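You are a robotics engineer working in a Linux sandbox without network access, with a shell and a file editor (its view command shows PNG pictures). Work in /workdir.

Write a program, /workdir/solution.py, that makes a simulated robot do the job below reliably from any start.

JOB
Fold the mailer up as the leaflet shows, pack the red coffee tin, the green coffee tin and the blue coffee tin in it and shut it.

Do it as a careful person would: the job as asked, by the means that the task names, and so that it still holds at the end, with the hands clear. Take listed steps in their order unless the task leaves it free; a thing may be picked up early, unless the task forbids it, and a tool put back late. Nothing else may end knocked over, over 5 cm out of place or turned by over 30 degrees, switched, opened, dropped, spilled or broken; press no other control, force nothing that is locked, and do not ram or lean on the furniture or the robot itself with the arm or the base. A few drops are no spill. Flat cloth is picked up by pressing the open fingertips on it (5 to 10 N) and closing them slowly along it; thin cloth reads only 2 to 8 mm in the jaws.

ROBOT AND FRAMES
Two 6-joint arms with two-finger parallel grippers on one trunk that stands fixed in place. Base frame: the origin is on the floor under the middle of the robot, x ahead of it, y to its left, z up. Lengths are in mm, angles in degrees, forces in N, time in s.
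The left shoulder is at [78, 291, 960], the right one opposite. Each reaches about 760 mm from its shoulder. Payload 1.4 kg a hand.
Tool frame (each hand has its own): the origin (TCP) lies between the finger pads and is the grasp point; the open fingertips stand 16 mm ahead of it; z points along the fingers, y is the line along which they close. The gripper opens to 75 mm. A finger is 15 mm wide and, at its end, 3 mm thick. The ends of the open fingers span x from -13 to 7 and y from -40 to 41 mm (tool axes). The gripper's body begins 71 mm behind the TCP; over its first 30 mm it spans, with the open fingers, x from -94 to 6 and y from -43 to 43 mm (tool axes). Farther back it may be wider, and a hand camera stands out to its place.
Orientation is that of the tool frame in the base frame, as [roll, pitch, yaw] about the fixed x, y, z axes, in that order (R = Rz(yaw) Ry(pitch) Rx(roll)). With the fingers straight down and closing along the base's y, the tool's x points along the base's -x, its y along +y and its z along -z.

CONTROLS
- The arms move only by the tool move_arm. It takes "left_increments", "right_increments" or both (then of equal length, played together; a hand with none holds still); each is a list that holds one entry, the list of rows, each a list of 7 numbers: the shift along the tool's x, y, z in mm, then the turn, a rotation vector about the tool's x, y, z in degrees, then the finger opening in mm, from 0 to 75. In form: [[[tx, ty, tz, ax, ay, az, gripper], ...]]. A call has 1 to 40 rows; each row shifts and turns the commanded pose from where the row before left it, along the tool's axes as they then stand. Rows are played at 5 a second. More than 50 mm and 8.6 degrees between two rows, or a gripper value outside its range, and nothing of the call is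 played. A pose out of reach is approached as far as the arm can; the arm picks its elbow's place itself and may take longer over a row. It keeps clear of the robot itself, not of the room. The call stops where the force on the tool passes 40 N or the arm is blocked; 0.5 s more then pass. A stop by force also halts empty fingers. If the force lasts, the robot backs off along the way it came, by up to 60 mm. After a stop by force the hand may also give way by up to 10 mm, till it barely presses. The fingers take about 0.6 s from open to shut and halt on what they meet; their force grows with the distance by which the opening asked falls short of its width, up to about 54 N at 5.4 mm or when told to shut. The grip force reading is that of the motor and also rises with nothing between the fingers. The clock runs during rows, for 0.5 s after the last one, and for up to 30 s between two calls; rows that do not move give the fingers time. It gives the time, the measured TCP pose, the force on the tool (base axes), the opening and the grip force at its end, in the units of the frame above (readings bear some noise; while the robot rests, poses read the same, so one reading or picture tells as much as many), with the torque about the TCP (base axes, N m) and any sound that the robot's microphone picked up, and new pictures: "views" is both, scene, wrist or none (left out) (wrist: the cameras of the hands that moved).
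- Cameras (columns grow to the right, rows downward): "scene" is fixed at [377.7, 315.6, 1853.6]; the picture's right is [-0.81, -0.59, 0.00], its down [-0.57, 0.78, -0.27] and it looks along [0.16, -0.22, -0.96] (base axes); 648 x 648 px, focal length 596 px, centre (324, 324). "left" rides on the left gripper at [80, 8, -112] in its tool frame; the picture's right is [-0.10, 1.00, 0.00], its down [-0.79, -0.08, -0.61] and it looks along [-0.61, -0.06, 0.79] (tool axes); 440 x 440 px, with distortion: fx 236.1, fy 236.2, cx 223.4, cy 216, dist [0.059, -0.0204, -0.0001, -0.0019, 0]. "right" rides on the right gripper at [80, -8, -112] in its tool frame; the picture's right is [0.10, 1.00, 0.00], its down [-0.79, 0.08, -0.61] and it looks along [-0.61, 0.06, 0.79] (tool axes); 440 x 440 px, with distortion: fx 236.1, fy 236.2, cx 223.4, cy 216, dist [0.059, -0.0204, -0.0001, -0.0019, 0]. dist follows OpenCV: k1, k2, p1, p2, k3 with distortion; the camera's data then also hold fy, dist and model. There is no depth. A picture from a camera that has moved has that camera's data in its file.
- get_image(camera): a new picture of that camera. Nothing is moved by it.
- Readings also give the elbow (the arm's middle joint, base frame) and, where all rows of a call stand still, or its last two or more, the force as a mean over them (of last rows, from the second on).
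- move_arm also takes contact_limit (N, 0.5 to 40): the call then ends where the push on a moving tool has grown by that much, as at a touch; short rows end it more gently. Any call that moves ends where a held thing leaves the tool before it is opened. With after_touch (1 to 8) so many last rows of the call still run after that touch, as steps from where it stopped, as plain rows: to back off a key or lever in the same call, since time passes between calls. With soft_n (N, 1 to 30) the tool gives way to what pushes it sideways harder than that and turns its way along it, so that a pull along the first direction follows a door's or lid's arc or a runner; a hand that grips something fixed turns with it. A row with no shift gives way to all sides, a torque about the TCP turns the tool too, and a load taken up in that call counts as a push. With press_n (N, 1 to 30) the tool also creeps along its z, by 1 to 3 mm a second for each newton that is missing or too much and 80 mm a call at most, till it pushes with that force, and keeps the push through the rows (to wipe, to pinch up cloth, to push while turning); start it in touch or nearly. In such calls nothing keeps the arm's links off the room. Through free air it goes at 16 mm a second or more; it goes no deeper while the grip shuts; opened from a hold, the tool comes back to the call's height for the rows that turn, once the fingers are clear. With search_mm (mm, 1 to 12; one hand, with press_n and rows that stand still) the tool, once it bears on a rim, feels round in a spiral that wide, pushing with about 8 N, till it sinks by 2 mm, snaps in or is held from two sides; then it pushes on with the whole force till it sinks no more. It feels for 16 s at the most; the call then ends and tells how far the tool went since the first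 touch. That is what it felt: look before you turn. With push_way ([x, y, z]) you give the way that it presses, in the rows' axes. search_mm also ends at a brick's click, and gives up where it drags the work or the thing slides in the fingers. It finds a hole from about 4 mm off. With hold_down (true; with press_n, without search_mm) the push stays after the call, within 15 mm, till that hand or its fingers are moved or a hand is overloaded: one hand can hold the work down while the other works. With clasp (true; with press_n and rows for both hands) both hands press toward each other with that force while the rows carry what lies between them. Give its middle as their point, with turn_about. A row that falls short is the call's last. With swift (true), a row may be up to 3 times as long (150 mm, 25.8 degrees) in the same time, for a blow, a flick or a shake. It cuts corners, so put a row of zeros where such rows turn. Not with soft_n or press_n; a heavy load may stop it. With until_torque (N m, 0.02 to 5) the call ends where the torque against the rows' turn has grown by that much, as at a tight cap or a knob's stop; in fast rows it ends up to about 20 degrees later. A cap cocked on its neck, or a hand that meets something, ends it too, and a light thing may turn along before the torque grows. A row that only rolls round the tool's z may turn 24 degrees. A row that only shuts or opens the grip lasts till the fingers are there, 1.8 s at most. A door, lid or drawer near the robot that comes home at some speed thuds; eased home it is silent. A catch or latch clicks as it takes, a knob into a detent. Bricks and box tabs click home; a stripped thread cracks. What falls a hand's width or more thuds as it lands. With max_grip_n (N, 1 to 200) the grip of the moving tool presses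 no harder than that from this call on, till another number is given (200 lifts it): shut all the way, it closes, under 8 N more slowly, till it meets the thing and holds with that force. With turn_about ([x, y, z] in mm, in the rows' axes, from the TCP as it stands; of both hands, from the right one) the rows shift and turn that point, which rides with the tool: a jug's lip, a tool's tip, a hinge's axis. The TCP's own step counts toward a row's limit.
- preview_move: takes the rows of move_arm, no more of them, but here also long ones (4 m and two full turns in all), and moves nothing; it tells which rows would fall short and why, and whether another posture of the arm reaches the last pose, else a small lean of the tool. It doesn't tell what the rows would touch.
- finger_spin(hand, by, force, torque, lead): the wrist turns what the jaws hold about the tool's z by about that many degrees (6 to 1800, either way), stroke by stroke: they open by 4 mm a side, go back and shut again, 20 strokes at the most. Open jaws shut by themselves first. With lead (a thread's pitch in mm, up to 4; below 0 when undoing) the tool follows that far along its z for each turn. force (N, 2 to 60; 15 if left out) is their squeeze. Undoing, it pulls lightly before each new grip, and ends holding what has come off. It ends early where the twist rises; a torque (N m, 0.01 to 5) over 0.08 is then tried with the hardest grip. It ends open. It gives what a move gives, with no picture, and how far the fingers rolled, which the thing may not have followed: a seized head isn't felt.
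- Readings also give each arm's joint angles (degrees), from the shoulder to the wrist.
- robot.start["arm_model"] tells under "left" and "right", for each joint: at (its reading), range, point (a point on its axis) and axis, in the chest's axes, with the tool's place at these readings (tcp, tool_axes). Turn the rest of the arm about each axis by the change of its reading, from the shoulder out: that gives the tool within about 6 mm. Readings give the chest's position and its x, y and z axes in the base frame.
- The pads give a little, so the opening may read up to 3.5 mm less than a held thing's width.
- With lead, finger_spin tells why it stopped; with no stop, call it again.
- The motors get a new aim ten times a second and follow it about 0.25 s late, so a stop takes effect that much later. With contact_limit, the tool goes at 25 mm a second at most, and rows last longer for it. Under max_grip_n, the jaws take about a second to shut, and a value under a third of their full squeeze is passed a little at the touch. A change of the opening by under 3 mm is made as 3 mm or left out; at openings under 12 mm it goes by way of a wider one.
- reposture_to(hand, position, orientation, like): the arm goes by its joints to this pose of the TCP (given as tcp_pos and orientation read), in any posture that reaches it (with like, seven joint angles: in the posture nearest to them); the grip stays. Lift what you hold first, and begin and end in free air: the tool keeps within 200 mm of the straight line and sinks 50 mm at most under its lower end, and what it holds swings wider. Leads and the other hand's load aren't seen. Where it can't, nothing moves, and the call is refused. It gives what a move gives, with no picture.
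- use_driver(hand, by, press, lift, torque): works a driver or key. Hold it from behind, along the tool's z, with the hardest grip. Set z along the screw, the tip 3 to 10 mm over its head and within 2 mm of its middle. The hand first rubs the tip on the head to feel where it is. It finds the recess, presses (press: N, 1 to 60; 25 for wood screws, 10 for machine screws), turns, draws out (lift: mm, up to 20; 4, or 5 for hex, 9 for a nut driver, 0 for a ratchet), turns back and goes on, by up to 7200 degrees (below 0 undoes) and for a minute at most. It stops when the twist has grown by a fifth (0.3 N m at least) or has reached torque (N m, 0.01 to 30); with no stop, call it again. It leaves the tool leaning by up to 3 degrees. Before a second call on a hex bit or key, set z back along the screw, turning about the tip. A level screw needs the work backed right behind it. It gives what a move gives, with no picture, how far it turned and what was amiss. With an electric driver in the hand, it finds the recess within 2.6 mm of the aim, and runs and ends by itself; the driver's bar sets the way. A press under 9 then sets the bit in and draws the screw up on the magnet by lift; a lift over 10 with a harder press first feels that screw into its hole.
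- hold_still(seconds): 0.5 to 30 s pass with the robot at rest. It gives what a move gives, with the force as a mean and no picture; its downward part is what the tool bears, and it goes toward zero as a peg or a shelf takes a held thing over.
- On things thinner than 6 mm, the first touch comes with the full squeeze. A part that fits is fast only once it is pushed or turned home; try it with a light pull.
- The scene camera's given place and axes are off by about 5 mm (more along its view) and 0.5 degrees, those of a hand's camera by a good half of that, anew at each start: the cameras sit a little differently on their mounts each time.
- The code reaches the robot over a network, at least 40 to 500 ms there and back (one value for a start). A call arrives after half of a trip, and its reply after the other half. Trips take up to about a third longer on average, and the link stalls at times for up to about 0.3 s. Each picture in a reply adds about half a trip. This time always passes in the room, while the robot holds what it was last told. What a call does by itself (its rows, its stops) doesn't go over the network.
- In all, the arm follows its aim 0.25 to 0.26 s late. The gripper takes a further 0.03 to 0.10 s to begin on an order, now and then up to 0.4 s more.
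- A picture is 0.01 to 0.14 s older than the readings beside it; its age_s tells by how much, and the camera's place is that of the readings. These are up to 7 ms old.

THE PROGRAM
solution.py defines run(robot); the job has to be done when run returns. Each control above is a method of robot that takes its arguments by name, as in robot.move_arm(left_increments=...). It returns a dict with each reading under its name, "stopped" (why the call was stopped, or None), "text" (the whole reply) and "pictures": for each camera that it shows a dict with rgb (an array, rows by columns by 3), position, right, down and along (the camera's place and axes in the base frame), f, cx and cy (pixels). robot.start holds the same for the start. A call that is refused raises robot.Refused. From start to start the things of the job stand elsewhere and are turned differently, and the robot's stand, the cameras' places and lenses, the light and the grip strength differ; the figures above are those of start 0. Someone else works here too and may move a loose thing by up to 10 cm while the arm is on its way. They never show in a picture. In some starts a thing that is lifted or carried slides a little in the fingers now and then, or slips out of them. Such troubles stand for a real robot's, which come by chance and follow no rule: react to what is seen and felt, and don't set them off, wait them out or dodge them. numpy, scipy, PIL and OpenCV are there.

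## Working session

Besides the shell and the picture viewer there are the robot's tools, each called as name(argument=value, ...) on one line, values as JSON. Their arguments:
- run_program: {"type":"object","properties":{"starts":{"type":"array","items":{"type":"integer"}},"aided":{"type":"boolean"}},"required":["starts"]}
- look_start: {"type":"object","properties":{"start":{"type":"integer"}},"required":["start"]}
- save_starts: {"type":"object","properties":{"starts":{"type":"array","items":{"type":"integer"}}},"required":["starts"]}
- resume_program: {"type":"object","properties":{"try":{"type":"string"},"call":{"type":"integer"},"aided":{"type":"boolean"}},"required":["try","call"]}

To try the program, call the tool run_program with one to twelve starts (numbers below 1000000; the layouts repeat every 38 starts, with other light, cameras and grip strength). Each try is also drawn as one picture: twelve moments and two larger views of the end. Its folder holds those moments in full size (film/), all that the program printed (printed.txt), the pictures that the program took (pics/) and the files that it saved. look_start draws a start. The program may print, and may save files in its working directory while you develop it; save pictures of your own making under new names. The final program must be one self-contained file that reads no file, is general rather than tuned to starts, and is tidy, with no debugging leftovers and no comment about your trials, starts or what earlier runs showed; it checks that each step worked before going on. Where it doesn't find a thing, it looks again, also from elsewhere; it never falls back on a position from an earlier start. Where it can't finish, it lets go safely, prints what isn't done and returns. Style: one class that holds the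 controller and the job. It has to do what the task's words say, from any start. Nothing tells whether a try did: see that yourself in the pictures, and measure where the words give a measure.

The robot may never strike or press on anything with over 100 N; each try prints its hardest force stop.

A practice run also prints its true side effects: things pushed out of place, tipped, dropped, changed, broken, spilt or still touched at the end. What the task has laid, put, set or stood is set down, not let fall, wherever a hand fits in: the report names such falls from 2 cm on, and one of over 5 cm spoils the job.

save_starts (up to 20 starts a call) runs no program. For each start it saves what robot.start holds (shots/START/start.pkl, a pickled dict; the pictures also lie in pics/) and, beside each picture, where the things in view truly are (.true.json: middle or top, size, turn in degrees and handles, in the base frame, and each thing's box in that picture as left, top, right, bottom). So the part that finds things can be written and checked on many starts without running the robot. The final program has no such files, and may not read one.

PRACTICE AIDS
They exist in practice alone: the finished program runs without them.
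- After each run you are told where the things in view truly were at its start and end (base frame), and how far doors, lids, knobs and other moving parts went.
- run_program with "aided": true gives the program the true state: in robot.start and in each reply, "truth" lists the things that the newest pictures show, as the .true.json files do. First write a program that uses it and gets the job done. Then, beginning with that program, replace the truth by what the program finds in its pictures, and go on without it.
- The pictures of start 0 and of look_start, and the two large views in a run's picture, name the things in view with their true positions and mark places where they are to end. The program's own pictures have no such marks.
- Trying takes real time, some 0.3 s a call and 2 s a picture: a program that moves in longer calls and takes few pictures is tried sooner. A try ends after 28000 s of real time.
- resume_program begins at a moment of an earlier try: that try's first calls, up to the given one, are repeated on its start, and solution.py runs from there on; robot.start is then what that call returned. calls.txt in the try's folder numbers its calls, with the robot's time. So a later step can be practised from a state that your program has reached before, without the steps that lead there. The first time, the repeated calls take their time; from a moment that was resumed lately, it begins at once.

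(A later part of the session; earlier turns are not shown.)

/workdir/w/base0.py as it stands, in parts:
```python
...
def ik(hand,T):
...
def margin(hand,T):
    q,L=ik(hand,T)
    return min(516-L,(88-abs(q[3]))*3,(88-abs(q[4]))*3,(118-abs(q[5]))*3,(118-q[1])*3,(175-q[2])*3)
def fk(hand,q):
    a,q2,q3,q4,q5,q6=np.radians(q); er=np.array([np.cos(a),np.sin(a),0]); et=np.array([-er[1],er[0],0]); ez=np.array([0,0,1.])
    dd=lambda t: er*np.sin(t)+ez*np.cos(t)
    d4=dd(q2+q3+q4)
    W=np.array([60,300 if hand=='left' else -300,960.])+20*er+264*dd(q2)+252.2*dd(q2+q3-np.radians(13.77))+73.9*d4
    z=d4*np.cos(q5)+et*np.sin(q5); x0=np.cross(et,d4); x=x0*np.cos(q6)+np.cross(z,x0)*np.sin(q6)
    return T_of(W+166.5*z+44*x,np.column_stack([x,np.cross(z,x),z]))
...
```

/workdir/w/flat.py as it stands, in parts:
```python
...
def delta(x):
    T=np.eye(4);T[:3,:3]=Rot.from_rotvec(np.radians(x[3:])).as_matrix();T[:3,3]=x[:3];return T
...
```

```bash
cd /workdir; cat > w/t3.py <<'E'
import sys;sys.path.insert(0,'w')
from flat import *; import pickle
from base0 import ik,fk,T_of
np.set_printoptions(precision=2,suppress=True,linewidth=200)
out=pickle.load(open('w/cal.pkl','rb'))
def vec(D): return np.r_[D[:3,3],np.degrees(Rot.from_matrix(D[:3,:3]).as_rotvec())]
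def grav(q):
    a,q2,q3,q4,q5,q6=np.radians(q); w=np.sin(q2+q3+q4); f=np.sin(q2+q3-.24)
    return np.array([np.sin(q2)*.6+f*.45+w*.15,f*.75+w*.25,w])
res_all={}
for run in('004_start13','004_start14'):
  for mode in ['off','off+cam','off+cam+sag','off+cam+sag+base','off+cam+sag+back']:
    data={h:[d for d in out[(run,h)] if d[2]['inl']>105] for h in('left','right')}
    def model(x,h,d,prev):
        p=x[3:][(h=='right')*27:][:27]; T=d[0]; q=ik(h,T)[0]; dq=p[:6].copy(); dq[1:4]+=p[12:15]*grav(q)
        dq+=p[21:27]*np.sign(q-ik(h,prev[0])[0])
        b=np.eye(4); b[:3,3]=[60,300 if h=='left' else -300,960]
        Tt=np.linalg.inv(delta([x[0],x[1],0,0,0,0]))@b@delta(p[15:21])@np.linalg.inv(b)@fk(h,q+dq)
        return Tt,Tt@np.linalg.inv(T)@d[3]@delta(p[6:12])
    sg=np.r_[[2,2,2,2,2,4],([2]*3+[.3]*3 if 'cam' in mode else [1e-3]*6),[2 if 'sag' in mode else 1e-3]*3,([3]*3+[.5]*3 if 'base' in mode else [1e-3]*6),[.5 if 'back' in mode else 1e-3]*6]
    S=np.r_[.5,.5,.3,sg,sg]
    def res(x,raw=False):
        r=[]
        for h in data:
            for k,d in enumerate(data[h]):
                Tt,C=model(x,h,d,data[h][k-1]); Cm=d[1]@np.linalg.inv(d[0])@d[3]
                e=vec(np.linalg.inv(C)@Cm); L=np.linalg.cholesky(np.linalg.inv(d[2]['cov']*2+np.diag([.3]*3+[.01]*3)))
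                if raw:
                    p=np.linalg.inv(C)@Tt[:,3]; r.append((Cm@p-Tt[:,3])[:3])
                else: r.append(L.T@e)
        return np.array(r) if raw else np.r_[np.concatenate(r),x/S]
    r=least_squares(res,np.zeros(57),x_scale=S,loss='soft_l1'); e=res(r.x,True); n=len(data['left'])
    print(run,mode,round(r.cost,1),'tcp rms',np.sqrt((e[:n]**2).mean(0)),np.sqrt((e[n:]**2).mean(0)))
    if mode in('off+cam+sag','off+cam+sag+back'):
        for k in(0,1): p=r.x[3+27*k:][:27]; print('    ',p[:6],p[6:12],p[12:15],p[21:])
    res_all[run,mode]=r.x
pickle.dump(res_all,open('w/calx.pkl','wb'))
E
python3 w/t3.py
```

```text
004_start13 off 128.8 tcp rms [0.91 1.08 0.95] [2.87 2.62 2.99]
004_start13 off+cam 100.9 tcp rms [0.78 0.98 0.9 ] [2.54 1.57 2.73]
004_start13 off+cam+sag 90.6 tcp rms [0.61 0.87 1.11] [2.48 1.6  2.71]
     [ 0.7  -0.63 -0.12 -0.13 -1.17 -6.07] [ 0.33 -0.2   0.02 -0.    0.07  0.01] [0.8  0.67 0.98] [-0. -0.  0. -0. -0. -0.]
     [-0.72  2.4  -2.95  2.92 -1.99 -3.06] [-1.13 -2.76  2.42  0.44  0.16  0.17] [-0.61  1.25  0.5 ] [-0.  0. -0.  0.  0.  0.]
004_start13 off+cam+sag+base 60.5 tcp rms [0.48 0.68 0.91] [2.41 1.05 2.68]
004_start13 off+cam+sag+back 80.9 tcp rms [0.52 0.96 1.1 ] [2.22 1.43 2.68]
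     [ 0.81 -0.87 -0.12  0.01 -1.2  -5.97] [ 0.48 -0.57  0.55  0.05  0.06 -0.01] [1.01 0.58 1.07] [-0.03 -0.02 -0.02 -0.05 -0.1  -0.01]
     [-0.62  2.92 -3.6   3.03 -2.01 -3.04] [-1.2  -1.94  1.56  0.43  0.2   0.21] [-0.79  1.56  0.51] [-0.14  0.04  0.06  0.08  0.02  0.06]
004_start14 off 121.4 tcp rms [2.05 1.32 1.26] [2.62 1.14 1.14]
004_start14 off+cam 66.0 tcp rms [0.87 1.03 0.66] [0.92 1.26 1.07]
004_start14 off+cam+sag 60.8 tcp rms [0.95 0.9  0.73] [0.89 1.2  0.92]
     [-0.58 -0.85  0.28 -0.7   1.69 -1.45] [-2.99  0.71 -0.05  0.01 -0.05  0.06] [0.67 0.99 0.46] [-0. -0.  0. -0. -0. -0.]
     [-0.76  1.39 -1.59  2.58 -0.73  1.03] [-2.63  0.12 -2.95 -0.29 -0.06  0.06] [-0.38  0.61  0.08] [-0. -0.  0. -0. -0.  0.]
004_start14 off+cam+sag+base 46.1 tcp rms [0.91 0.57 0.65] [0.96 0.86 0.77]
004_start14 off+cam+sag+back 53.2 tcp rms [1.   1.03 0.73] [0.7  0.85 0.98]
     [-0.54 -1.12  0.4  -0.63  1.66 -1.42] [-2.96  0.33  0.44  0.01 -0.06  0.05] [0.86 0.86 0.6 ] [-0.05 -0.   -0.01 -0.01 -0.11 -0.02]
     [-0.67  1.18 -1.93  2.56 -0.79  1.13] [-2.43  0.52 -3.64 -0.31 -0.05  0.06] [0.04 0.96 0.17] [-0.11 -0.01  0.05 -0.03 -0.06  0.01]
```

```bash
cd /workdir; cat > w/base1.py <<'E'
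import numpy as np, cv2, pickle, json
from scipy.spatial.transform import Rotation as Rot
np.set_printoptions(precision=1,suppress=True,linewidth=200)
inv=np.linalg.inv
HANDS=('left','right')
def T_of(p,R=np.eye(3)):
    T=np.eye(4);T[:3,:3]=R;T[:3,3]=p;return T
def unit(v):
    v=np.array(v,float);return v/np.linalg.norm(v)
def axes(z,x):
    z=unit(z);x=np.array(x,float);x=unit(x-z*(x@z));return np.column_stack([x,np.cross(z,x),z])
def rot(ax,deg): return Rot.from_rotvec(unit(ax)*np.radians(deg)).as_matrix()
def delta(x): return T_of(x[:3],Rot.from_rotvec(np.radians(x[3:])).as_matrix())
def vec(D): return np.r_[D[:3,3],np.degrees(Rot.from_matrix(D[:3,:3]).as_rotvec())]
def about(p,ax,deg): return T_of(p)@T_of([0,0,0],rot(ax,deg))@T_of(-np.array(p,float))
def tip(p,R,at=(0,0,16)): return T_of(np.array(p,float)-R@np.array(at,float),R)
def sn(a): return np.sin(np.radians(a))
def cs(a): return np.cos(np.radians(a))
E
sed -n '/^def ik/,/^def jgo/p' w/base0.py | head -n -1 >> w/base1.py
cat >> w/base1.py <<'E'
CAL={14:{'left':[-0.56,-0.4,0.75,-0.55,1.69,-1.45],'right':[-0.76,1.2,-1.2,2.58,-0.73,1.03]}}
class B:
    def __init__(s,robot,M,dq,cmd=None,grip=None):
        s.r=robot; s.last=robot.start; s.dq={h:np.array(dq[h]) for h in HANDS}
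        s.cmd={h:s.read(h) for h in HANDS}
        s.grip={h:float(np.clip(s.last[h+'_grip_width'],0,75)) for h in HANDS}
        s.log=[]; s.M=M; s.f=open('log.txt','w'); s.n=0
    def p(s,*a): print(*a,file=s.f,flush=True)
    def read(s,h): return T_of(s.last[h+'_tcp_pos'],Rot.from_euler('xyz',s.last[h+'_orientation'],degrees=True).as_matrix())
    def toM(s,h,T): return inv(s.M)@fk(h,ik(h,T)[0]+s.dq[h])
    def now(s,h): return s.toM(h,s.read(h))
    def aim(s,h): return s.toM(h,s.cmd[h])
    def go(s,tag='',step=30,ang=7,hold=0,joint=False,**kw):
        """left/right: pose or list of poses (or (pose,grip)) in the mailer frame"""
        tg={h:kw.pop(h) for h in HANDS if h in kw}
        tg={h:(v if isinstance(v,list) else [v]) for h,v in tg.items()}
        K=max(len(v) for v in tg.values()); rows={h:[] for h in tg}; cmds={h:[] for h in tg}
        for k in range(K):
            seg={}; n=1
            for h,v in tg.items():
                w=v[min(k,len(v)-1)]
                if isinstance(w,tuple): w,s.grip[h]=w
                A=s.aim(h); w=A if w is None else w; seg[h]=(A,w); d=vec(inv(A)@w)
                n=max(n,np.linalg.norm(d[:3])/step,np.linalg.norm(d[3:])/ang)
            n=int(np.ceil(n*(1.25 if joint else 1)-1e-6))
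            for h,(A,w) in seg.items():
                d=vec(inv(A)@w); qa,qb=ik(h,s.M@A)[0],ik(h,s.M@w)[0]; mm=99
                for i in range(1,n+1):
                    q=qa+(qb-qa)*i/n if joint else ik(h,s.M@A@delta(d*i/n))[0]
                    T=fk(h,q-s.dq[h]); mm=min(mm,margin(h,T),99 if joint else 516-ik(h,s.M@A@delta(d*i/n))[1])
                    rows[h].append([*map(float,vec(inv(s.cmd[h])@T)),float(s.grip[h])]); s.cmd[h]=T
                if mm<2: s.p('  !! margin',tag,h,k,round(mm,1),ik(h,T)[0]); print('margin',tag,h,k,round(mm,1),ik(h,T)[0])
        for h in tg: rows[h]+=[[0,0,0,0,0,0,float(s.grip[h])]]*hold
        N=len(rows[h]); views=kw.pop('views',None)
        for i in range(0,N,40):
            a={h+'_increments':[rows[h][i:i+40]] for h in tg}
            if views and i+40>=N: a['views']=views
            s.last=s.r.move_arm(**a,**kw); s.n+=1
            if s.last['stopped']: break
        s.log.append((tag,dict(s.cmd),s.last))
        for h in tg:
            T=s.now(h); Rm=s.M[:3,:3].T
            s.p(s.n,tag,h[0],'tip',(T@[0,0,16,1])[:3],'err',(T-s.aim(h))[:3,3],'F',Rm@s.last.get(h+'_mean force',s.last[h+'_contact_force']),'w',s.last[h+'_grip_width'],s.last['stopped'] or '',s.last.get('sound',''))
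        if s.last['stopped']:
            s.p(s.last['text']); print('stopped',tag)
            for h in tg: s.cmd[h]=s.read(h)
        if views: s.truth()
        return s.last
    def look(s,cam='scene'):
        r=s.r.get_image(camera=cam); s.n+=1; s.log.append(('img',dict(s.cmd),r)); s.truth(r); return r
    def truth(s,r=None):
        th=(r or s.last).get('truth') or []
        o=[]
        for t in th:
            if t['name']=='mailer':
                o.insert(0,f"M{t['centre']},{t['yaw']},tilt{t['tilt']}")
            elif 'now' in t: o.append(''.join(w[0] for w in t['name'].split()[1:]).upper()+('ing' if 'wing' in t['name'] else '')+f"={t['now']:.0f}")
        s.p('   truth',' '.join(sorted(o)))
    def done(s): pickle.dump(s.log,open('log.pkl','wb'))
def MT(x,y,yaw): return delta([x,y,740,0,0,yaw])
E
python3 - <<'E'
import pickle,numpy as np
x=pickle.load(open('/workdir/w/calx.pkl','rb'))
for r in('004_start13','004_start14'):
    v=x[r,'off+cam']; print(r,v[:3].round(2),v[3:15].round(2),v[30:42].round(2))
E
```

```text
004_start13 [-1.9  -3.65 -0.  ] [ 0.69  0.05  0.49 -0.34 -1.31 -6.1  -0.18  0.18 -0.84  0.    0.18  0.11] [-0.75  1.78 -1.8   2.97 -2.03 -3.1  -0.85 -3.07  2.1   0.49  0.19  0.17]
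004_start14 [-1.4  -0.16 -0.  ] [-0.52 -0.2   0.95 -0.8   1.63 -1.4  -3.31  1.29 -0.63  0.06 -0.01  0.1 ] [-0.81  1.04 -1.12  2.62 -0.71  0.99 -2.63  0.03 -2.81 -0.27 -0.08  0.05]
```

```bash
cd /workdir; sed -i "s/^CAL=.*/CAL={14:{'left':[-0.52,-0.2,0.95,-0.8,1.63,-1.4],'right':[-0.81,1.04,-1.12,2.62,-0.71,0.99]}}/" w/base1.py
cat w/base1.py - > solution.py <<'E'
def run(robot):
    b=B(robot,MT(351.6,65.8,-102),CAL[14])
    RL=axes([0.15,0,-1],[-0.5,-1,0])
    RR=axes([-sn(12),0,-cs(12)],[0,-1,0])
    b.go('pre',left=(tip([-30,0,60],RL),0),right=(tip([255,0,60],RR),0),joint=True)
    for z in(8,4,2,0,-3,-6):
        b.go('down%d'%z,left=tip([-30,0,z+3],RL),right=tip([255,0,z],RR),hold=3,step=15)
    b.go('up',right=tip([255,0,-2],RR),hold=3)
    for u in(245,241,238,235):
        b.go('in%d'%u,right=tip([u,0,-2],RR),hold=3,step=5)
    b.look('left');b.look('right')
    for a in(3,6,10,20,30,45,60,75,90):
        r=127
        b.go('a%d'%a,right=tip([108.3+r*cs(a),0,-1+r*sn(a)],RR),hold=2,step=6,views='scene')
    b.look('left')
    b.go('off',right=[tip([200,0,140],RR),tip([260,0,140],RR)],hold=3,views='scene')
    b.go('wait',right=None,hold=20,views='scene')
    b.done()
E
```

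```text
(no output)
```

run_program(starts=[14], aided=true)

```text
start 14: the program ran to its end; ended at 46 s after 26 calls; force stops 0; side effects: mailer is still touched; picture: runs/005_start14/film.png
truly, at the start (base frame, mm): mailer middle [353.0, 66.0, 741.0], turned -102.0 degrees; coffee tin middle [488.0, -280.0, 768.0], turned 64.0 degrees; mailer inside top [357.0, 65.0, 743.0], turned -102.0 degrees; coffee tin middle [579.0, -307.0, 768.0], turned 73.0 degrees; coffee tin middle [670.0, -334.0, 768.0], turned 82.0 degrees; mailer front wall middle [258.0, 86.0, 741.0], turned to 0.0 degrees (shut 90.0, open 0.0); mailer right front ear middle [231.0, -46.0, 741.0], turned to -0.0 degrees (shut 90.0, open 0.0); mailer right outer wall middle [324.0, -71.0, 741.0], turned to 0.0 degrees (shut 90.0, open 0.0); mailer right wall top middle [317.0, -106.0, 741.0], turned to 0.0 degrees (shut 90.0, open 0.0); mailer right inner wall middle [310.0, -139.0, 741.0], turned to 0.0 degrees (shut 90.0, open 0.0); mailer back wall middle [449.0, 45.0, 741.0], turned to -0.0 degrees (shut 90.0, open 0.0); mailer right back ear middle [420.0, -86.0, 741.0], turned to 0.0 degrees (shut 90.0, open 0.0); mailer left front ear middle [286.0, 217.0, 741.0], turned to -0.0 degrees (shut 90.0, open 0.0); mailer left outer wall middle [382.0, 202.0, 741.0], turned to 0.0 degrees (shut 90.0, open 0.0); mailer left wall top middle [389.0, 237.0, 741.0], turned to 0.0 degrees (shut 90.0, open 0.0); mailer left back ear middle [476.0, 177.0, 741.0], turned to 0.0 degrees (shut 90.0, open 0.0)
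truly, at the end (base frame, mm): mailer middle [353.0, 66.0, 741.0], turned -102.0 degrees; coffee tin middle [488.0, -280.0, 768.0], turned 64.0 degrees; mailer inside top [357.0, 65.0, 743.0], turned -102.0 degrees; coffee tin middle [579.0, -307.0, 768.0], turned 73.0 degrees; coffee tin middle [670.0, -334.0, 768.0], turned 82.0 degrees; mailer back wall middle [449.0, 45.0, 741.0], turned to -0.0 degrees (shut 90.0, open 0.0); mailer front wall middle [258.0, 86.0, 742.0], turned to 0.0 degrees (shut 90.0, open 0.0); mailer left outer wall middle [382.0, 202.0, 741.0], turned to 0.0 degrees (shut 90.0, open 0.0); mailer left back ear middle [476.0, 177.0, 741.0], turned to 0.0 degrees (shut 90.0, open 0.0); mailer left front ear middle [286.0, 217.0, 742.0], turned to 0.0 degrees (shut 90.0, open 0.0); mailer left wall top middle [389.0, 237.0, 741.0], turned to -0.0 degrees (shut 90.0, open 0.0); mailer right inner wall middle [310.0, -139.0, 742.0], turned to -0.0 degrees (shut 90.0, open 0.0); mailer right outer wall middle [324.0, -71.0, 741.0], turned to -0.0 degrees (shut 90.0, open 0.0); mailer right wall top middle [317.0, -106.0, 741.0], turned to 0.0 degrees (shut 90.0, open 0.0); mailer left inner wall middle [396.0, 270.0, 741.0], turned to 0.0 degrees (shut 90.0, open 0.0); mailer right back ear middle [420.0, -86.0, 741.0], turned to 0.0 degrees (shut 90.0, open 0.0)
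truly, parts that move: mailer front wall turns from 90 (shut) to 0 (open) degrees: 0 at the start, 0 to 0 on the way, 0 at the end; mailer right front ear turns from 90 (shut) to 0 (open) degrees: -0 at the start, -0 to -0 on the way, -0 at the end; mailer right outer wall turns from 90 (shut) to 0 (open) degrees: 0 at the start, 0 to 0 on the way, -0 at the end; mailer right wall top turns from 90 (shut) to 0 (open) degrees: 0 at the start, 0 to 0 on the way, 0 at the end; mailer right inner wall turns from 90 (shut) to 0 (open) degrees: 0 at the start, 0 to 0 on the way, -0 at the end; mailer back wall turns from 90 (shut) to 0 (open) degrees: -0 at the start, -0 to -0 on the way, -0 at the end; mailer right back ear turns from 90 (shut) to 0 (open) degrees: 0 at the start, 0 to 0 on the way, 0 at the end; mailer left front ear turns from 90 (shut) to 0 (open) degrees: -0 at the start, -0 to -0 on the way, 0 at the end
```

```bash
cd /workdir; cat $(ls -d runs/* | tail -1)/log.txt
```

```text
1 pre l tip [-28.3   1.5  61.7] err [1.8 1.4 1.7] F [ 0.7  3.  -0.3] w 0.0  
1 pre r tip [257.5   0.4  60.9] err [2.4 0.4 0.9] F [ 0.4 -0.3  1.1] w 0.0  
2 down8 l tip [-29.6   1.9  12.8] err [0.5 1.8 1.8] F [-0.  -0.6  1.1] w 0.0  
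2 down8 r tip [256.4   0.3   9.3] err [1.4 0.3 1.3] F [-0.  -0.   1.2] w 0.0  
3 down4 l tip [-29.9   1.6   8.2] err [0.2 1.6 1.2] F [-0.2 -1.4  1. ] w 0.0  
3 down4 r tip [255.9   0.2   4.5] err [0.8 0.2 0.6] F [ 0.7 -0.8  1. ] w 0.0  
4 down2 l tip [-30.4   0.2   6.3] err [-0.3  0.1  1.3] F [-0.1 -0.7  0.8] w 0.0  
4 down2 r tip [255.8  -0.5   1.6] err [ 0.8 -0.4 -0.4] F [ 0.8 -1.1  0.8] w 0.0  
5 down0 l tip [-30.    0.2   3.5] err [0.1 0.2 0.5] F [-0.2 -1.7  0.8] w 0.0  
5 down0 r tip [255.7  -0.3  -0.1] err [ 0.6 -0.3 -0.1] F [0.6 0.5 0.8] w 0.0  
6 down-3 l tip [-30.    0.4   1. ] err [0.1 0.4 1. ] F [-0.4 -1.6  1.1] w 0.0  
6 down-3 r tip [255.8  -0.5  -0.7] err [ 0.8 -0.5  2.3] F [ 2.1 -1.6  7.5] w 0.0  
7 down-6 l tip [-30.2   0.   -0. ] err [-0.1  0.   3. ] F [-0.2  0.3  7.1] w 0.0  
7 down-6 r tip [255.9  -1.1  -1.7] err [ 0.8 -1.   4.3] F [ 4.8  0.3 20.6] w 0.0  
8 up r tip [255.5  -0.8  -0.6] err [ 0.5 -0.7  1.4] F [1.6 2.8 6.2] w 0.0  
9 in245 r tip [254.3  -1.2  -0.8] err [ 8.6 -1.2  1.3] F [ 6.5  0.9 12.5] w 0.0  
10 in241 r tip [254.1  -1.   -0.8] err [12.3 -1.   1.3] F [ 6.9  3.  12.9] w 0.0  
11 in238 r tip [253.8  -1.2  -1. ] err [14.8 -1.2  1.2] F [ 9.   2.5 15.5] w 0.0  
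12 in235 r tip [253.7  -1.7  -1.2] err [17.5 -1.7  1. ] F [10.4  3.1 20.7] w 0.0  
   truth BW=-0 FW=0 LBE=0 LFE=0 LOW=0 LWT=-0 M[353.0, 66.0, 741.0],-102.0,tilt0 RBE=0 RFE=-0 RIW=0 ROW=-0 RWT=0
   truth BW=-0 FW=0 LBE=0 LFE=0 LOW=0 LWT=-0 M[353.0, 66.0, 741.0],-102.0,tilt0 RBE=0 RFE=-0 RIW=0 ROW=-0 RWT=0
15 a3 r tip [238.3  -1.9   4.3] err [ 3.  -1.9 -1.3] F [-0.5  1.5 -1.2] w 0.0  
   truth BW=0 FW=0 LBE=0 LFE=0 LOW=0 LWT=-0 M[353.0, 66.0, 741.0],-102.0,tilt0 RBE=-0 RFE=-0 RIW=0 ROW=-0 RWT=0
16 a6 r tip [236.1  -0.5  11.1] err [ 1.4 -0.6 -1.1] F [-0.1  1.2 -1.1] w 0.0  
   truth BW=0 FW=0 LBE=0 LFE=0 LOW=0 LWT=-0 M[353.0, 66.0, 741.0],-102.0,tilt0 RBE=-0 RFE=-0 RIW=0 ROW=-0 RWT=0
17 a10 r tip [235.4   0.1  18.9] err [ 1.9 -0.  -2.1] F [-0.5  0.5 -1.3] w 0.0  
   truth BW=0 FW=0 LBE=0 LFE=0 LOW=0 LWT=-0 M[353.0, 66.0, 741.0],-102.0,tilt0 RBE=-0 RFE=-0 RIW=0 ROW=-0 RWT=0
18 a20 r tip [228.5  -1.3  41.6] err [ 0.8 -1.4 -0.8] F [-0.2  1.  -1.7] w 0.0  
   truth BW=0 FW=0 LBE=0 LFE=0 LOW=0 LWT=-0 M[353.0, 66.0, 741.0],-102.0,tilt0 RBE=-0 RFE=-0 RIW=0 ROW=-0 RWT=0
19 a30 r tip [219.1  -0.7  63.3] err [ 0.8 -0.8  0.8] F [ 0.4  0.3 -1.6] w 0.0  
   truth BW=0 FW=0 LBE=0 LFE=0 LOW=0 LWT=-0 M[353.0, 66.0, 741.0],-102.0,tilt0 RBE=-0 RFE=-0 RIW=0 ROW=-0 RWT=0
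20 a45 r tip [197.5  -0.4  90.1] err [-0.6 -0.4  1.3] F [ 0.7 -0.7 -1.1] w 0.0  
   truth BW=0 FW=0 LBE=0 LFE=0 LOW=0 LWT=-0 M[353.0, 66.0, 741.0],-102.0,tilt0 RBE=-0 RFE=-0 RIW=0 ROW=-0 RWT=0
21 a60 r tip [172.4  -0.7 108.9] err [ 0.6 -0.8 -0. ] F [ 1.3 -1.7  0. ] w 0.0  
   truth BW=0 FW=0 LBE=0 LFE=0 LOW=0 LWT=-0 M[353.0, 66.0, 741.0],-102.0,tilt0 RBE=-0 RFE=-0 RIW=0 ROW=-0 RWT=0
22 a75 r tip [141.4  -0.5 121.9] err [ 0.4 -0.6  0.2] F [ 2.  -1.6 -0.3] w 0.0  
   truth BW=0 FW=0 LBE=0 LFE=0 LOW=0 LWT=-0 M[353.0, 66.0, 741.0],-102.0,tilt0 RBE=-0 RFE=-0 RIW=0 ROW=-0 RWT=0
23 a90 r tip [109.1  -1.1 125.2] err [ 0.9 -1.1 -0.8] F [ 1.7 -1.  -0.3] w 0.0  
   truth BW=-0 FW=0 LBE=0 LFE=0 LOW=0 LWT=-0 M[353.0, 66.0, 741.0],-102.0,tilt0 RBE=-0 RFE=-0 RIW=0 ROW=-0 RWT=0
   truth BW=-0 FW=0 LBE=0 LFE=0 LOW=0 LWT=-0 M[353.0, 66.0, 741.0],-102.0,tilt0 RBE=-0 RFE=-0 RIW=0 ROW=-0 RWT=0
25 off r tip [262.3   0.4 141.5] err [2.2 0.4 1.6] F [ 0.6 -0.3 -0.4] w 0.0  
   truth BW=-0 FW=0 LBE=0 LFE=0 LIW=0 LOW=0 LWT=-0 M[353.0, 66.0, 741.0],-102.0,tilt0 RBE=0 RIW=0 ROW=-0 RWT=0
26 wait r tip [262.1   0.5 141.5] err [2.1 0.5 1.5] F [ 0.4 -1.  -0.1] w 0.0  
   truth BW=-0 FW=0 LBE=0 LFE=0 LIW=0 LOW=0 LWT=-0 M[353.0, 66.0, 741.0],-102.0,tilt0 RBE=0 RIW=-0 ROW=-0 RWT=0
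```

```bash
cd /workdir; cat w/base1.py - > solution.py <<'E'
def run(robot):
    b=B(robot,MT(351.6,65.8,-102),CAL[14])
    RL=axes([0.15,0,-1],[-0.5,-1,0])
    RR=axes([-sn(12),0,-cs(12)],[0,-1,0])
    b.go('pre',left=(tip([-30,0,60],RL),0),right=(tip([244,0,60],RR),0),joint=True)
    b.go('down',left=tip([-30,0,5],RL),right=tip([244,0,5],RR),step=15)
    b.go('down',left=tip([-30,0,-4],RL),right=tip([244,0,-1.5],RR),hold=2,step=3)
    b.go('in',right=tip([232,0,-1.5],RR),hold=2,step=5)
    for z in(0,1.5,3,5,8):
        b.go('z%d'%z,right=tip([232,0,z],RR),hold=2,step=.5,views='wrist' if z in(3,8) else None)
    for a in(10,20,30,45,60,75,90):
        r=124
        b.go('a%d'%a,right=tip([108.3+r*cs(a),0,-1+r*sn(a)],RR),hold=2,step=6,views='scene')
    b.look('left')
    b.go('off',right=[tip([200,0,140],RR),tip([260,0,140],RR)],hold=3,views='scene')
    b.go('wait',right=None,hold=20,views='scene')
    b.done()
E
```

```text
(no output)
```

run_program(starts=[14], aided=true)

```text
start 14: the program ran to its end; ended at 40 s after 19 calls; force stops 0; side effects: mailer is still touched; picture: runs/006_start14/film.png
truly, at the start (base frame, mm): mailer middle [353.0, 66.0, 741.0], turned -102.0 degrees; coffee tin middle [488.0, -280.0, 768.0], turned 64.0 degrees; mailer inside top [357.0, 65.0, 743.0], turned -102.0 degrees; coffee tin middle [579.0, -307.0, 768.0], turned 73.0 degrees; coffee tin middle [670.0, -334.0, 768.0], turned 82.0 degrees; mailer front wall middle [258.0, 86.0, 741.0], turned to 0.0 degrees (shut 90.0, open 0.0); mailer right front ear middle [231.0, -46.0, 741.0], turned to -0.0 degrees (shut 90.0, open 0.0); mailer right outer wall middle [324.0, -71.0, 741.0], turned to 0.0 degrees (shut 90.0, open 0.0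); mailer right wall top middle [317.0, -106.0, 741.0], turned to 0.0 degrees (shut 90.0, open 0.0); mailer right inner wall middle [310.0, -139.0, 741.0], turned to 0.0 degrees (shut 90.0, open 0.0); mailer back wall middle [449.0, 45.0, 741.0], turned to -0.0 degrees (shut 90.0, open 0.0); mailer right back ear middle [420.0, -86.0, 741.0], turned to 0.0 degrees (shut 90.0, open 0.0); mailer left front ear middle [286.0, 217.0, 741.0], turned to -0.0 degrees (shut 90.0, open 0.0); mailer left outer wall middle [382.0, 202.0, 741.0], turned to 0.0 degrees (shut 90.0, open 0.0); mailer left wall top middle [389.0, 237.0, 741.0], turned to 0.0 degrees (shut 90.0, open 0.0); mailer left back ear middle [476.0, 177.0, 741.0], turned to 0.0 degrees (shut 90.0, open 0.0)
truly, at the end (base frame, mm): mailer middle [353.0, 66.0, 741.0], turned -102.0 degrees; coffee tin middle [488.0, -280.0, 768.0], turned 64.0 degrees; mailer inside top [357.0, 65.0, 743.0], turned -102.0 degrees; coffee tin middle [579.0, -307.0, 768.0], turned 73.0 degrees; coffee tin middle [670.0, -334.0, 768.0], turned 82.0 degrees; mailer back wall middle [449.0, 46.0, 741.0], turned to -0.0 degrees (shut 90.0, open 0.0); mailer front wall middle [258.0, 87.0, 742.0], turned to 0.0 degrees (shut 90.0, open 0.0); mailer left outer wall middle [382.0, 203.0, 741.0], turned to 0.0 degrees (shut 90.0, open 0.0); mailer left back ear middle [476.0, 178.0, 742.0], turned to 0.0 degrees (shut 90.0, open 0.0); mailer left front ear middle [287.0, 218.0, 742.0], turned to 0.0 degrees (shut 90.0, open 0.0); mailer left wall top middle [390.0, 237.0, 742.0], turned to -0.0 degrees (shut 90.0, open 0.0); mailer right inner wall middle [309.0, -138.0, 742.0], turned to 0.7 degrees (shut 90.0, open 0.0); mailer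 right outer wall middle [324.0, -71.0, 741.0], turned to -0.0 degrees (shut 90.0, open 0.0); mailer right wall top middle [316.0, -105.0, 742.0], turned to 0.6 degrees (shut 90.0, open 0.0); mailer left inner wall middle [397.0, 271.0, 741.0], turned to -0.0 degrees (shut 90.0, open 0.0); mailer right back ear middle [419.0, -86.0, 742.0], turned to 0.0 degrees (shut 90.0, open 0.0)
truly, parts that move: mailer front wall turns from 90 (shut) to 0 (open) degrees: 0 at the start, 0 to 0 on the way, 0 at the end; mailer right front ear turns from 90 (shut) to 0 (open) degrees: -0 at the start, -0 to -0 on the way, 0 at the end; mailer right outer wall turns from 90 (shut) to 0 (open) degrees: 0 at the start, 0 to 5.1 on the way, -0 at the end; mailer right wall top turns from 90 (shut) to 0 (open) degrees: 0 at the start, 0 to 2.9 on the way, 0.6 at the end; mailer right inner wall turns from 90 (shut) to 0 (open) degrees: 0 at the start, 0 to 2.6 on the way, 0.7 at the end; mailer back wall turns from 90 (shut) to 0 (open) degrees: -0 at the start, -0 to -0 on the way, -0 at the end; mailer right back ear turns from 90 (shut) to 0 (open) degrees: 0 at the start, 0 to 0 on the way, 0 at the end; mailer left front ear turns from 90 (shut) to 0 (open) degrees: -0 at the start, -0 to -0 on the way, 0 at the end
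```

```bash
cd /workdir; sed -i 's/^        s.p(.   truth.*/        s.p("   truth"," ".join(sorted(x for x in o if not x.endswith(("=0","=-0")))))/' w/base1.py; cat $(ls -d runs/* | tail -1)/log.txt | sed -E 's/ [A-Za-z]+=-?0\b//g'
```

```text
1 pre l tip [-28.1   1.5  61.6] err [2.  1.5 1.6] F [-1.5 -3.3  0.6] w 0.0  
1 pre r tip [246.8   0.4  60.5] err [2.7 0.3 0.5] F [ 0.3 -0.4  0.8] w 0.0  
2 down l tip [-29.5   1.6   7. ] err [0.5 1.6 2. ] F [1.  0.5 0.2] w 0.0  
2 down r tip [245.3   0.7   5.7] err [1.3 0.7 0.7] F [ 0.1 -0.8  1.5] w 0.0  
3 down l tip [-29.7   1.1  -0. ] err [0.4 1.1 4. ] F [-0.4 -1.2  7.4] w 0.0  
3 down r tip [244.7   0.1  -0.2] err [0.6 0.1 1.3] F [ 1.4 -0.7  5. ] w 0.0  
4 in r tip [243.1  -0.9  -1. ] err [10.3 -0.9  0.6] F [ 7.4  1.8 13.1] w 0.0  
5 z0 r tip [243.3  -0.5  -0.7] err [10.5 -0.6 -0.6] F [4.8 0.4 8.2] w 0.0  
6 z1 r tip [242.7  -0.3  -0.3] err [10.  -0.4 -1.7] F [3.1 1.  1.2] w 0.0  
7 z3 r tip [242.6  -0.5   0.3] err [ 9.8 -0.5 -2.6] F [ 2.7 -0.8 -0.3] w 0.0  
   truth M[353.0, 66.0, 741.0],-102.0,tilt0
8 z5 r tip [242.3  -0.9   3. ] err [ 9.6 -1.  -1.8] F [ 3.3  0.  -0.4] w 0.0  
9 z8 r tip [242.1  -0.7   6.1] err [ 9.3 -0.8 -1.8] F [ 2.9  0.2 -1.1] w 0.0  
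   truth M[353.0, 66.0, 741.0],-102.0,tilt0 ROW=2 RWT=1
10 a10 r tip [240.8  -0.8  18.6] err [ 9.7 -0.9 -1.8] F [ 2.3  0.5 -1.7] w 0.0  
   truth M[353.0, 66.0, 741.0],-102.0,tilt0 RIW=3 ROW=5 RWT=3
11 a20 r tip [226.7   0.5  40.7] err [ 1.7  0.5 -0.6] F [ 0.   0.  -1.6] w 0.0  
   truth M[353.0, 66.0, 741.0],-102.0,tilt0 RIW=1 RWT=1
12 a30 r tip [216.7   0.2  59.9] err [ 0.9  0.2 -1.1] F [ 0.3  0.7 -1.3] w 0.0  
   truth M[353.0, 66.0, 741.0],-102.0,tilt0 RIW=1 RWT=1
13 a45 r tip [196.6  -0.9  86.2] err [ 0.6 -0.9 -0.5] F [ 0.5  0.4 -0.8] w 0.0  
   truth M[353.0, 66.0, 741.0],-102.0,tilt0 RIW=1 RWT=1
14 a60 r tip [169.9   0.  107.8] err [-0.3  0.   1.4] F [ 1.4 -1.6 -0.1] w 0.0  
   truth M[353.0, 66.0, 741.0],-102.0,tilt0 RIW=1 RWT=1
15 a75 r tip [140.6  -0.2 120. ] err [ 0.3 -0.2  1.2] F [ 1.7 -1.6 -0.2] w 0.0  
   truth M[353.0, 66.0, 741.0],-102.0,tilt0 RIW=1 RWT=1
16 a90 r tip [108.5   0.1 124.3] err [0.3 0.1 1.3] F [ 2.  -1.7 -0.2] w 0.0  
   truth M[353.0, 66.0, 741.0],-102.0,tilt0 RIW=1 RWT=1
   truth M[353.0, 66.0, 741.0],-102.0,tilt0 RIW=1 RWT=1
18 off r tip [259.6  -0.2 139.6] err [-0.4 -0.2 -0.4] F [-0.5  1.4 -0. ] w 0.0  
   truth M[353.0, 66.0, 741.0],-102.0,tilt0 RIW=1 RWT=1
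19 wait r tip [259.7  -0.3 139.5] err [-0.3 -0.3 -0.5] F [-0.5  1.1  0. ] w 0.0  
   truth M[353.0, 66.0, 741.0],-102.0,tilt0 RIW=1 RWT=1
```

```bash
cd /workdir; cat w/base1.py - > solution.py <<'E'
def run(robot):
    b=B(robot,MT(351.6,65.8,-102),CAL[14])
    RL=axes([0.15,0,-1],[-0.5,-1,0])
    RR=axes([-sn(12),0,-cs(12)],[0,-1,0])
    b.go('pre',left=(tip([-30,0,60],RL),0),right=(tip([244,0,60],RR),0),joint=True)
    b.go('down',left=tip([-30,0,5],RL),right=tip([244,0,5],RR),step=15)
    b.go('down',left=tip([-30,0,-7],RL),right=tip([244,0,-1.5],RR),hold=2,step=3)
    b.go('in',right=tip([232,0,0],RR),step=5)
    b.go('in',right=tip([222,0,1.5],RR),hold=2,step=2)
    for a in(3,10,15,20,30,45,60,75,90):
        r=114
        b.go('a%d'%a,right=tip([108.3+r*cs(a),0,1+r*sn(a)],RR),hold=2,step=3,views='scene')
    b.look('left')
    b.go('off',right=[tip([200,0,140],RR),tip([260,0,140],RR)],hold=3,views='scene')
    b.go('wait',right=None,hold=20,views='scene')
    b.go('pre',right=[tip([172,95,100],RR),tip([172,95,5],RR)])
    b.go('down',right=tip([172,95,-1.5],RR),hold=2,step=3)
    b.go('in',right=tip([160,95,0],RR),step=5)
    b.go('in',right=tip([150,95,1.5],RR),hold=2,step=2)
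    for a in(10,20,30,45,60,75,90):
        r=45
        b.go('a%d'%a,right=tip([105+r*cs(a),95,1+r*sn(a)],RR),hold=2,step=3,views='scene')
    b.go('off',right=[tip([200,95,70],RR),tip([260,0,140],RR)],hold=3,views='scene')
    b.done()
E
```

```text
(no output)
```

run_program(starts=[14], aided=true)

```text
start 14: the program ran to its end; ended at 64 s after 29 calls; force stops 0; side effects: mailer is still touched; picture: runs/007_start14/film.png
truly, at the start (base frame, mm): mailer middle [353.0, 66.0, 741.0], turned -102.0 degrees; coffee tin middle [488.0, -280.0, 768.0], turned 64.0 degrees; mailer inside top [357.0, 65.0, 743.0], turned -102.0 degrees; coffee tin middle [579.0, -307.0, 768.0], turned 73.0 degrees; coffee tin middle [670.0, -334.0, 768.0], turned 82.0 degrees; mailer front wall middle [258.0, 86.0, 741.0], turned to 0.0 degrees (shut 90.0, open 0.0); mailer right front ear middle [231.0, -46.0, 741.0], turned to -0.0 degrees (shut 90.0, open 0.0); mailer right outer wall middle [324.0, -71.0, 741.0], turned to 0.0 degrees (shut 90.0, open 0.0); mailer right wall top middle [317.0, -106.0, 741.0], turned to 0.0 degrees (shut 90.0, open 0.0); mailer right inner wall middle [310.0, -139.0, 741.0], turned to 0.0 degrees (shut 90.0, open 0.0); mailer back wall middle [449.0, 45.0, 741.0], turned to -0.0 degrees (shut 90.0, open 0.0); mailer right back ear middle [420.0, -86.0, 741.0], turned to 0.0 degrees (shut 90.0, open 0.0); mailer left front ear middle [286.0, 217.0, 741.0], turned to -0.0 degrees (shut 90.0, open 0.0); mailer left outer wall middle [382.0, 202.0, 741.0], turned to 0.0 degrees (shut 90.0, open 0.0); mailer left wall top middle [389.0, 237.0, 741.0], turned to 0.0 degrees (shut 90.0, open 0.0); mailer left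 back ear middle [476.0, 177.0, 741.0], turned to 0.0 degrees (shut 90.0, open 0.0)
truly, at the end (base frame, mm): mailer middle [353.0, 69.0, 741.0], turned -102.0 degrees; coffee tin middle [488.0, -280.0, 768.0], turned 64.0 degrees; mailer inside top [357.0, 68.0, 743.0], turned -102.0 degrees; coffee tin middle [579.0, -307.0, 768.0], turned 73.0 degrees; coffee tin middle [670.0, -334.0, 768.0], turned 82.0 degrees; mailer back wall middle [449.0, 47.0, 741.0], turned to -0.0 degrees (shut 90.0, open 0.0); mailer front wall middle [258.0, 90.0, 742.0], turned to 0.0 degrees (shut 90.0, open 0.0); mailer left outer wall middle [383.0, 205.0, 742.0], turned to 0.0 degrees (shut 90.0, open 0.0); mailer left back ear middle [477.0, 179.0, 742.0], turned to 0.0 degrees (shut 90.0, open 0.0); mailer left front ear middle [288.0, 221.0, 742.0], turned to 0.0 degrees (shut 90.0, open 0.0); mailer left wall top middle [391.0, 239.0, 742.0], turned to -0.0 degrees (shut 90.0, open 0.0); mailer right inner wall middle [308.0, -136.0, 742.0], turned to -0.3 degrees (shut 90.0, open 0.0); mailer right outer wall middle [323.0, -68.0, 742.0], turned to 0.4 degrees (shut 90.0, open 0.0); mailer right wall top middle [315.0, -102.0, 742.0], turned to -0.4 degrees (shut 90.0, open 0.0); mailer left inner wall middle [398.0, 273.0, 742.0], turned to -0.0 degrees (shut 90.0, open 0.0); mailer right back ear middle [418.0, -84.0, 741.0], turned to 0.0 degrees (shut 90.0, open 0.0)
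truly, parts that move: mailer front wall turns from 90 (shut) to 0 (open) degrees: 0 at the start, 0 to 0 on the way, 0 at the end; mailer right front ear turns from 90 (shut) to 0 (open) degrees: -0 at the start, -0 to -0 on the way, 0 at the end; mailer right outer wall turns from 90 (shut) to 0 (open) degrees: 0 at the start, 0 to 8 on the way, 0.4 at the end; mailer right wall top turns from 90 (shut) to 0 (open) degrees: 0 at the start, -0.4 to 8.6 on the way, -0.4 at the end; mailer right inner wall turns from 90 (shut) to 0 (open) degrees: 0 at the start, -0.3 to 8 on the way, -0.3 at the end; mailer back wall turns from 90 (shut) to 0 (open) degrees: -0 at the start, -0 to -0 on the way, -0 at the end; mailer right back ear turns from 90 (shut) to 0 (open) degrees: 0 at the start, 0 to 0 on the way, 0 at the end; mailer left front ear turns from 90 (shut) to 0 (open) degrees: -0 at the start, -0 to -0 on the way, 0 at the end
```

```bash
cd /workdir; cat $(ls -d runs/* | tail -1)/log.txt
```

```text
1 pre l tip [-28.6   1.8  61.7] err [1.4 1.8 1.7] F [0.1 0.6 1.2] w 0.0  
1 pre r tip [246.9  -0.2  60.8] err [ 2.9 -0.2  0.8] F [-0.6  1.4 -0.5] w 0.0  
2 down l tip [-30.    1.2   6.5] err [0.1 1.2 1.5] F [-0.7 -2.7  2.1] w 0.0  
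2 down r tip [245.2   0.9   5.9] err [1.2 0.8 0.9] F [-0.5  0.2  1.6] w 0.0  
3 down l tip [-30.1   0.6  -0.6] err [-0.   0.6  6.4] F [-0.4 -0.7 13.1] w 0.0  
3 down r tip [244.3   0.4  -0.4] err [0.3 0.3 1.1] F [1.7 0.2 5.2] w 0.0  
4 in r tip [242.4  -0.1  -0.4] err [ 9.7 -0.3 -0.3] F [6.1 1.  5.8] w 0.0  
5 in r tip [241.8  -0.1  -0.3] err [18.4 -0.4 -1.6] F [9.  2.8 8. ] w 0.0  
6 a3 r tip [239.7  -2.2   3.1] err [16.2 -2.3 -3.6] F [ 4.9  1.1 -1.9] w 0.0  
   truth M[353.0, 68.0, 741.0],-102.0,tilt0 ROW=1
7 a10 r tip [237.3  -2.3  18.1] err [15.4 -2.3 -2.5] F [ 4.1  2.1 -1.1] w 0.0  
   truth M[353.0, 69.0, 741.0],-102.0,tilt0 RIW=3 ROW=4 RWT=4
8 a15 r tip [235.5  -2.1  27.5] err [15.8 -2.2 -2.8] F [ 4.7  1.  -0.8] w 0.0  
   truth M[353.0, 69.0, 741.0],-102.0,tilt0 RIW=6 ROW=6 RWT=6
9 a20 r tip [232.3  -2.1  37.2] err [15.7 -2.1 -2.6] F [ 4.6  0.7 -0.8] w 0.0  
   truth M[353.0, 69.0, 741.0],-102.0,tilt0 RIW=8 ROW=8 RWT=9
10 a30 r tip [208.1   0.6  57.7] err [ 1.   0.5 -0.3] F [ 0.2  0.1 -1.4] w 0.0  
   truth M[353.0, 69.0, 741.0],-102.0,tilt0
11 a45 r tip [189.   -1.   80.8] err [ 0.  -1.  -0.8] F [ 0.4  0.1 -1.2] w 0.0  
   truth M[353.0, 69.0, 741.0],-102.0,tilt0
12 a60 r tip [164.1   0.8  99.1] err [-1.2  0.7 -0.6] F [ 1.8 -1.4  0.3] w 0.0  
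   truth M[353.0, 69.0, 741.0],-102.0,tilt0
13 a75 r tip [137.   -0.2 112.1] err [-0.8 -0.3  1. ] F [ 2.5 -1.5 -0.1] w 0.0  
   truth M[353.0, 69.0, 741.0],-102.0,tilt0
14 a90 r tip [107.5   1.5 116.4] err [-0.7  1.5  1.4] F [ 1.9 -1.3  0.3] w 0.0  
   truth M[353.0, 69.0, 741.0],-102.0,tilt0
   truth M[353.0, 69.0, 741.0],-102.0,tilt0
16 off r tip [259.4   0.9 139.5] err [-0.7  0.9 -0.5] F [-0.6  0.8 -0.3] w 0.0  
   truth M[353.0, 69.0, 741.0],-102.0,tilt0
17 wait r tip [259.4   1.  139.6] err [-0.7  1.  -0.4] F [-0.3  0.1 -0.6] w 0.0  
   truth M[353.0, 69.0, 741.0],-102.0,tilt0
18 pre r tip [170.3  95.9   7. ] err [-1.8  0.9  2. ] F [ 0.9 -0.1  1.3] w 0.0  
19 down r tip [170.1  95.6   1. ] err [-1.9  0.6  2.5] F [ 0.7 -0.4  3.5] w 0.0  
20 in r tip [167.5  95.    1. ] err [ 6.9 -0.   1.1] F [3.6 1.1 5.1] w 0.0  
21 in r tip [150.8  94.7   2.5] err [ 0.6 -0.4  1.1] F [ 1.8 -2.   0.8] w 0.0  
22 a10 r tip [149.9  95.5   7.8] err [ 0.4  0.5 -1. ] F [-0.2  0.5 -1.4] w 0.0  
   truth M[353.0, 69.0, 741.0],-102.0,tilt0
23 a20 r tip [148.1  96.   16.9] err [0.7 0.9 0.6] F [-0.1  0.4 -1.4] w 0.0  
   truth M[353.0, 69.0, 741.0],-102.0,tilt0
24 a30 r tip [145.5  96.5  24.3] err [1.4 1.4 0.9] F [-0.3  0.4 -1. ] w 0.0  
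   truth M[353.0, 69.0, 741.0],-102.0,tilt0
25 a45 r tip [137.4  95.9  33.4] err [0.6 0.9 0.6] F [ 1.2 -1.  -0.4] w 0.0  
   truth M[353.0, 69.0, 741.0],-102.0,tilt0
26 a60 r tip [127.1  96.2  40.6] err [-0.4  1.2  0.7] F [ 1.7 -2.2  0.2] w 0.0  
   truth M[353.0, 69.0, 741.0],-102.0,tilt0
27 a75 r tip [115.7  95.7  46.7] err [-0.9  0.7  2.2] F [ 2.  -2.3  0.3] w 0.0  
   truth M[353.0, 69.0, 741.0],-102.0,tilt0
28 a90 r tip [104.6  95.2  48.1] err [-0.3  0.2  2.1] F [ 0.3 -0.2 -0.1] w 0.0  
   truth M[353.0, 69.0, 741.0],-102.0,tilt0
29 off r tip [259.1   0.2 139.7] err [-0.9  0.2 -0.3] F [-0.9  0.7 -0.5] w 0.0  
   truth M[353.0, 69.0, 741.0],-102.0,tilt0
```

```bash
cd /workdir; cat w/base1.py - > solution.py <<'E'
def run(robot):
    b=B(robot,MT(351.6,65.8,-102),CAL[14])
    RL=axes([0.6,0,-0.8],[-1,0,0])
    L=T_of([20,0,120],RL)
    cam=(L@[80,8,-112,1])[:3]; print(cam)
    RL=axes([0,0,-1],[0,-1,0])
    # left tool points to the right and a bit up, its camera looks at the right finger from the side
    L=T_of([10,-20,150],axes([1,0,0.0],[0,0,1]))
    L=T_of([30,-20,170],axes([cs(10),0,-sn(10)],[0,0,-1]))
    b.go('pre',left=(L,75),right=(tip([200,-20,60],axes([0,0,-1],[0,-1,0])),75),joint=True)
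    b.go('pre',right=(tip([130,-20,45],axes([0,0,-1],[0,-1,0])),30),hold=3)
    b.look('left')
    b.go('pre',right=(tip([125,-20,45],axes([0,0,-1],[-1,0,0])),30),hold=3)
    b.look('left')
    b.go('pre',right=(tip([125,-20,45],axes([0,0,-1],[-1,0,0])),0),hold=3)
    b.look('left');b.look('right')
    b.done()
E
python3 - <<'E'
import sys;sys.path.insert(0,'/workdir/w')
from base1 import *
M=MT(351.6,65.8,-102)
for L in [T_of([30,-20,170],axes([cs(10),0,-sn(10)],[0,0,-1])),T_of([50,-20,140],axes([cs(20),0,-sn(20)],[0,0,-1]))]:
    print(ik('left',M@L),L@[80,8,-112,1])
print(ik('right',M@tip([125,-20,45],axes([0,0,-1],[-1,0,0]))))
print(ik('right',M@tip([125,-20,45],axes([0,0,-1],[1,0,0]))))
E
```

```text
(array([-19.6,  15.2, 132. ,  -4.3, -77.4,  52.3]), np.float64(264.9945382388496)) [-94.2 -12.  110.7   1. ]
(array([-25.8,  17.3, 129.5,   0. , -65.9,  54.3]), np.float64(274.69348094807737)) [-82.6 -12.  103.1   1. ]
(array([ 40.8,  22.4, 121.6,  36. ,   0. , 142.8]), np.float64(304.15043480602833))
(array([ 48.7,  35.4, 100.4,  44.2,   0. , -29.3]), np.float64(375.7662112811628))
```

```bash
cd /workdir; cat w/base1.py - > solution.py <<'E'
def run(robot):
    b=B(robot,MT(351.6,65.8,-102),CAL[14])
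    L=T_of([-10,60,120],axes([0,0,-1],[0,-1,0]))
    Ra=axes([-1,0,0],[0,1,0]); Rb=axes([-1,0,0],[0,0,-1])
    b.go('pre',left=(L,75),right=(tip([120,0,150],Ra),0),joint=True)
    b.go('pre',right=(tip([-12,0,165],Ra),0),hold=3)
    b.look('left')
    b.go('pre',right=tip([80,0,165],Ra))
    b.go('pre',right=(tip([80,-5,165],Rb),0))
    b.go('pre',right=(tip([-5,-5,165],Rb),0),hold=3)
    b.look('left');b.look('right')
    b.go('pre',right=(tip([-5,-5,165],Rb),15),hold=3)
    b.look('left')
    b.done()
E
```

```text
(no output)
```

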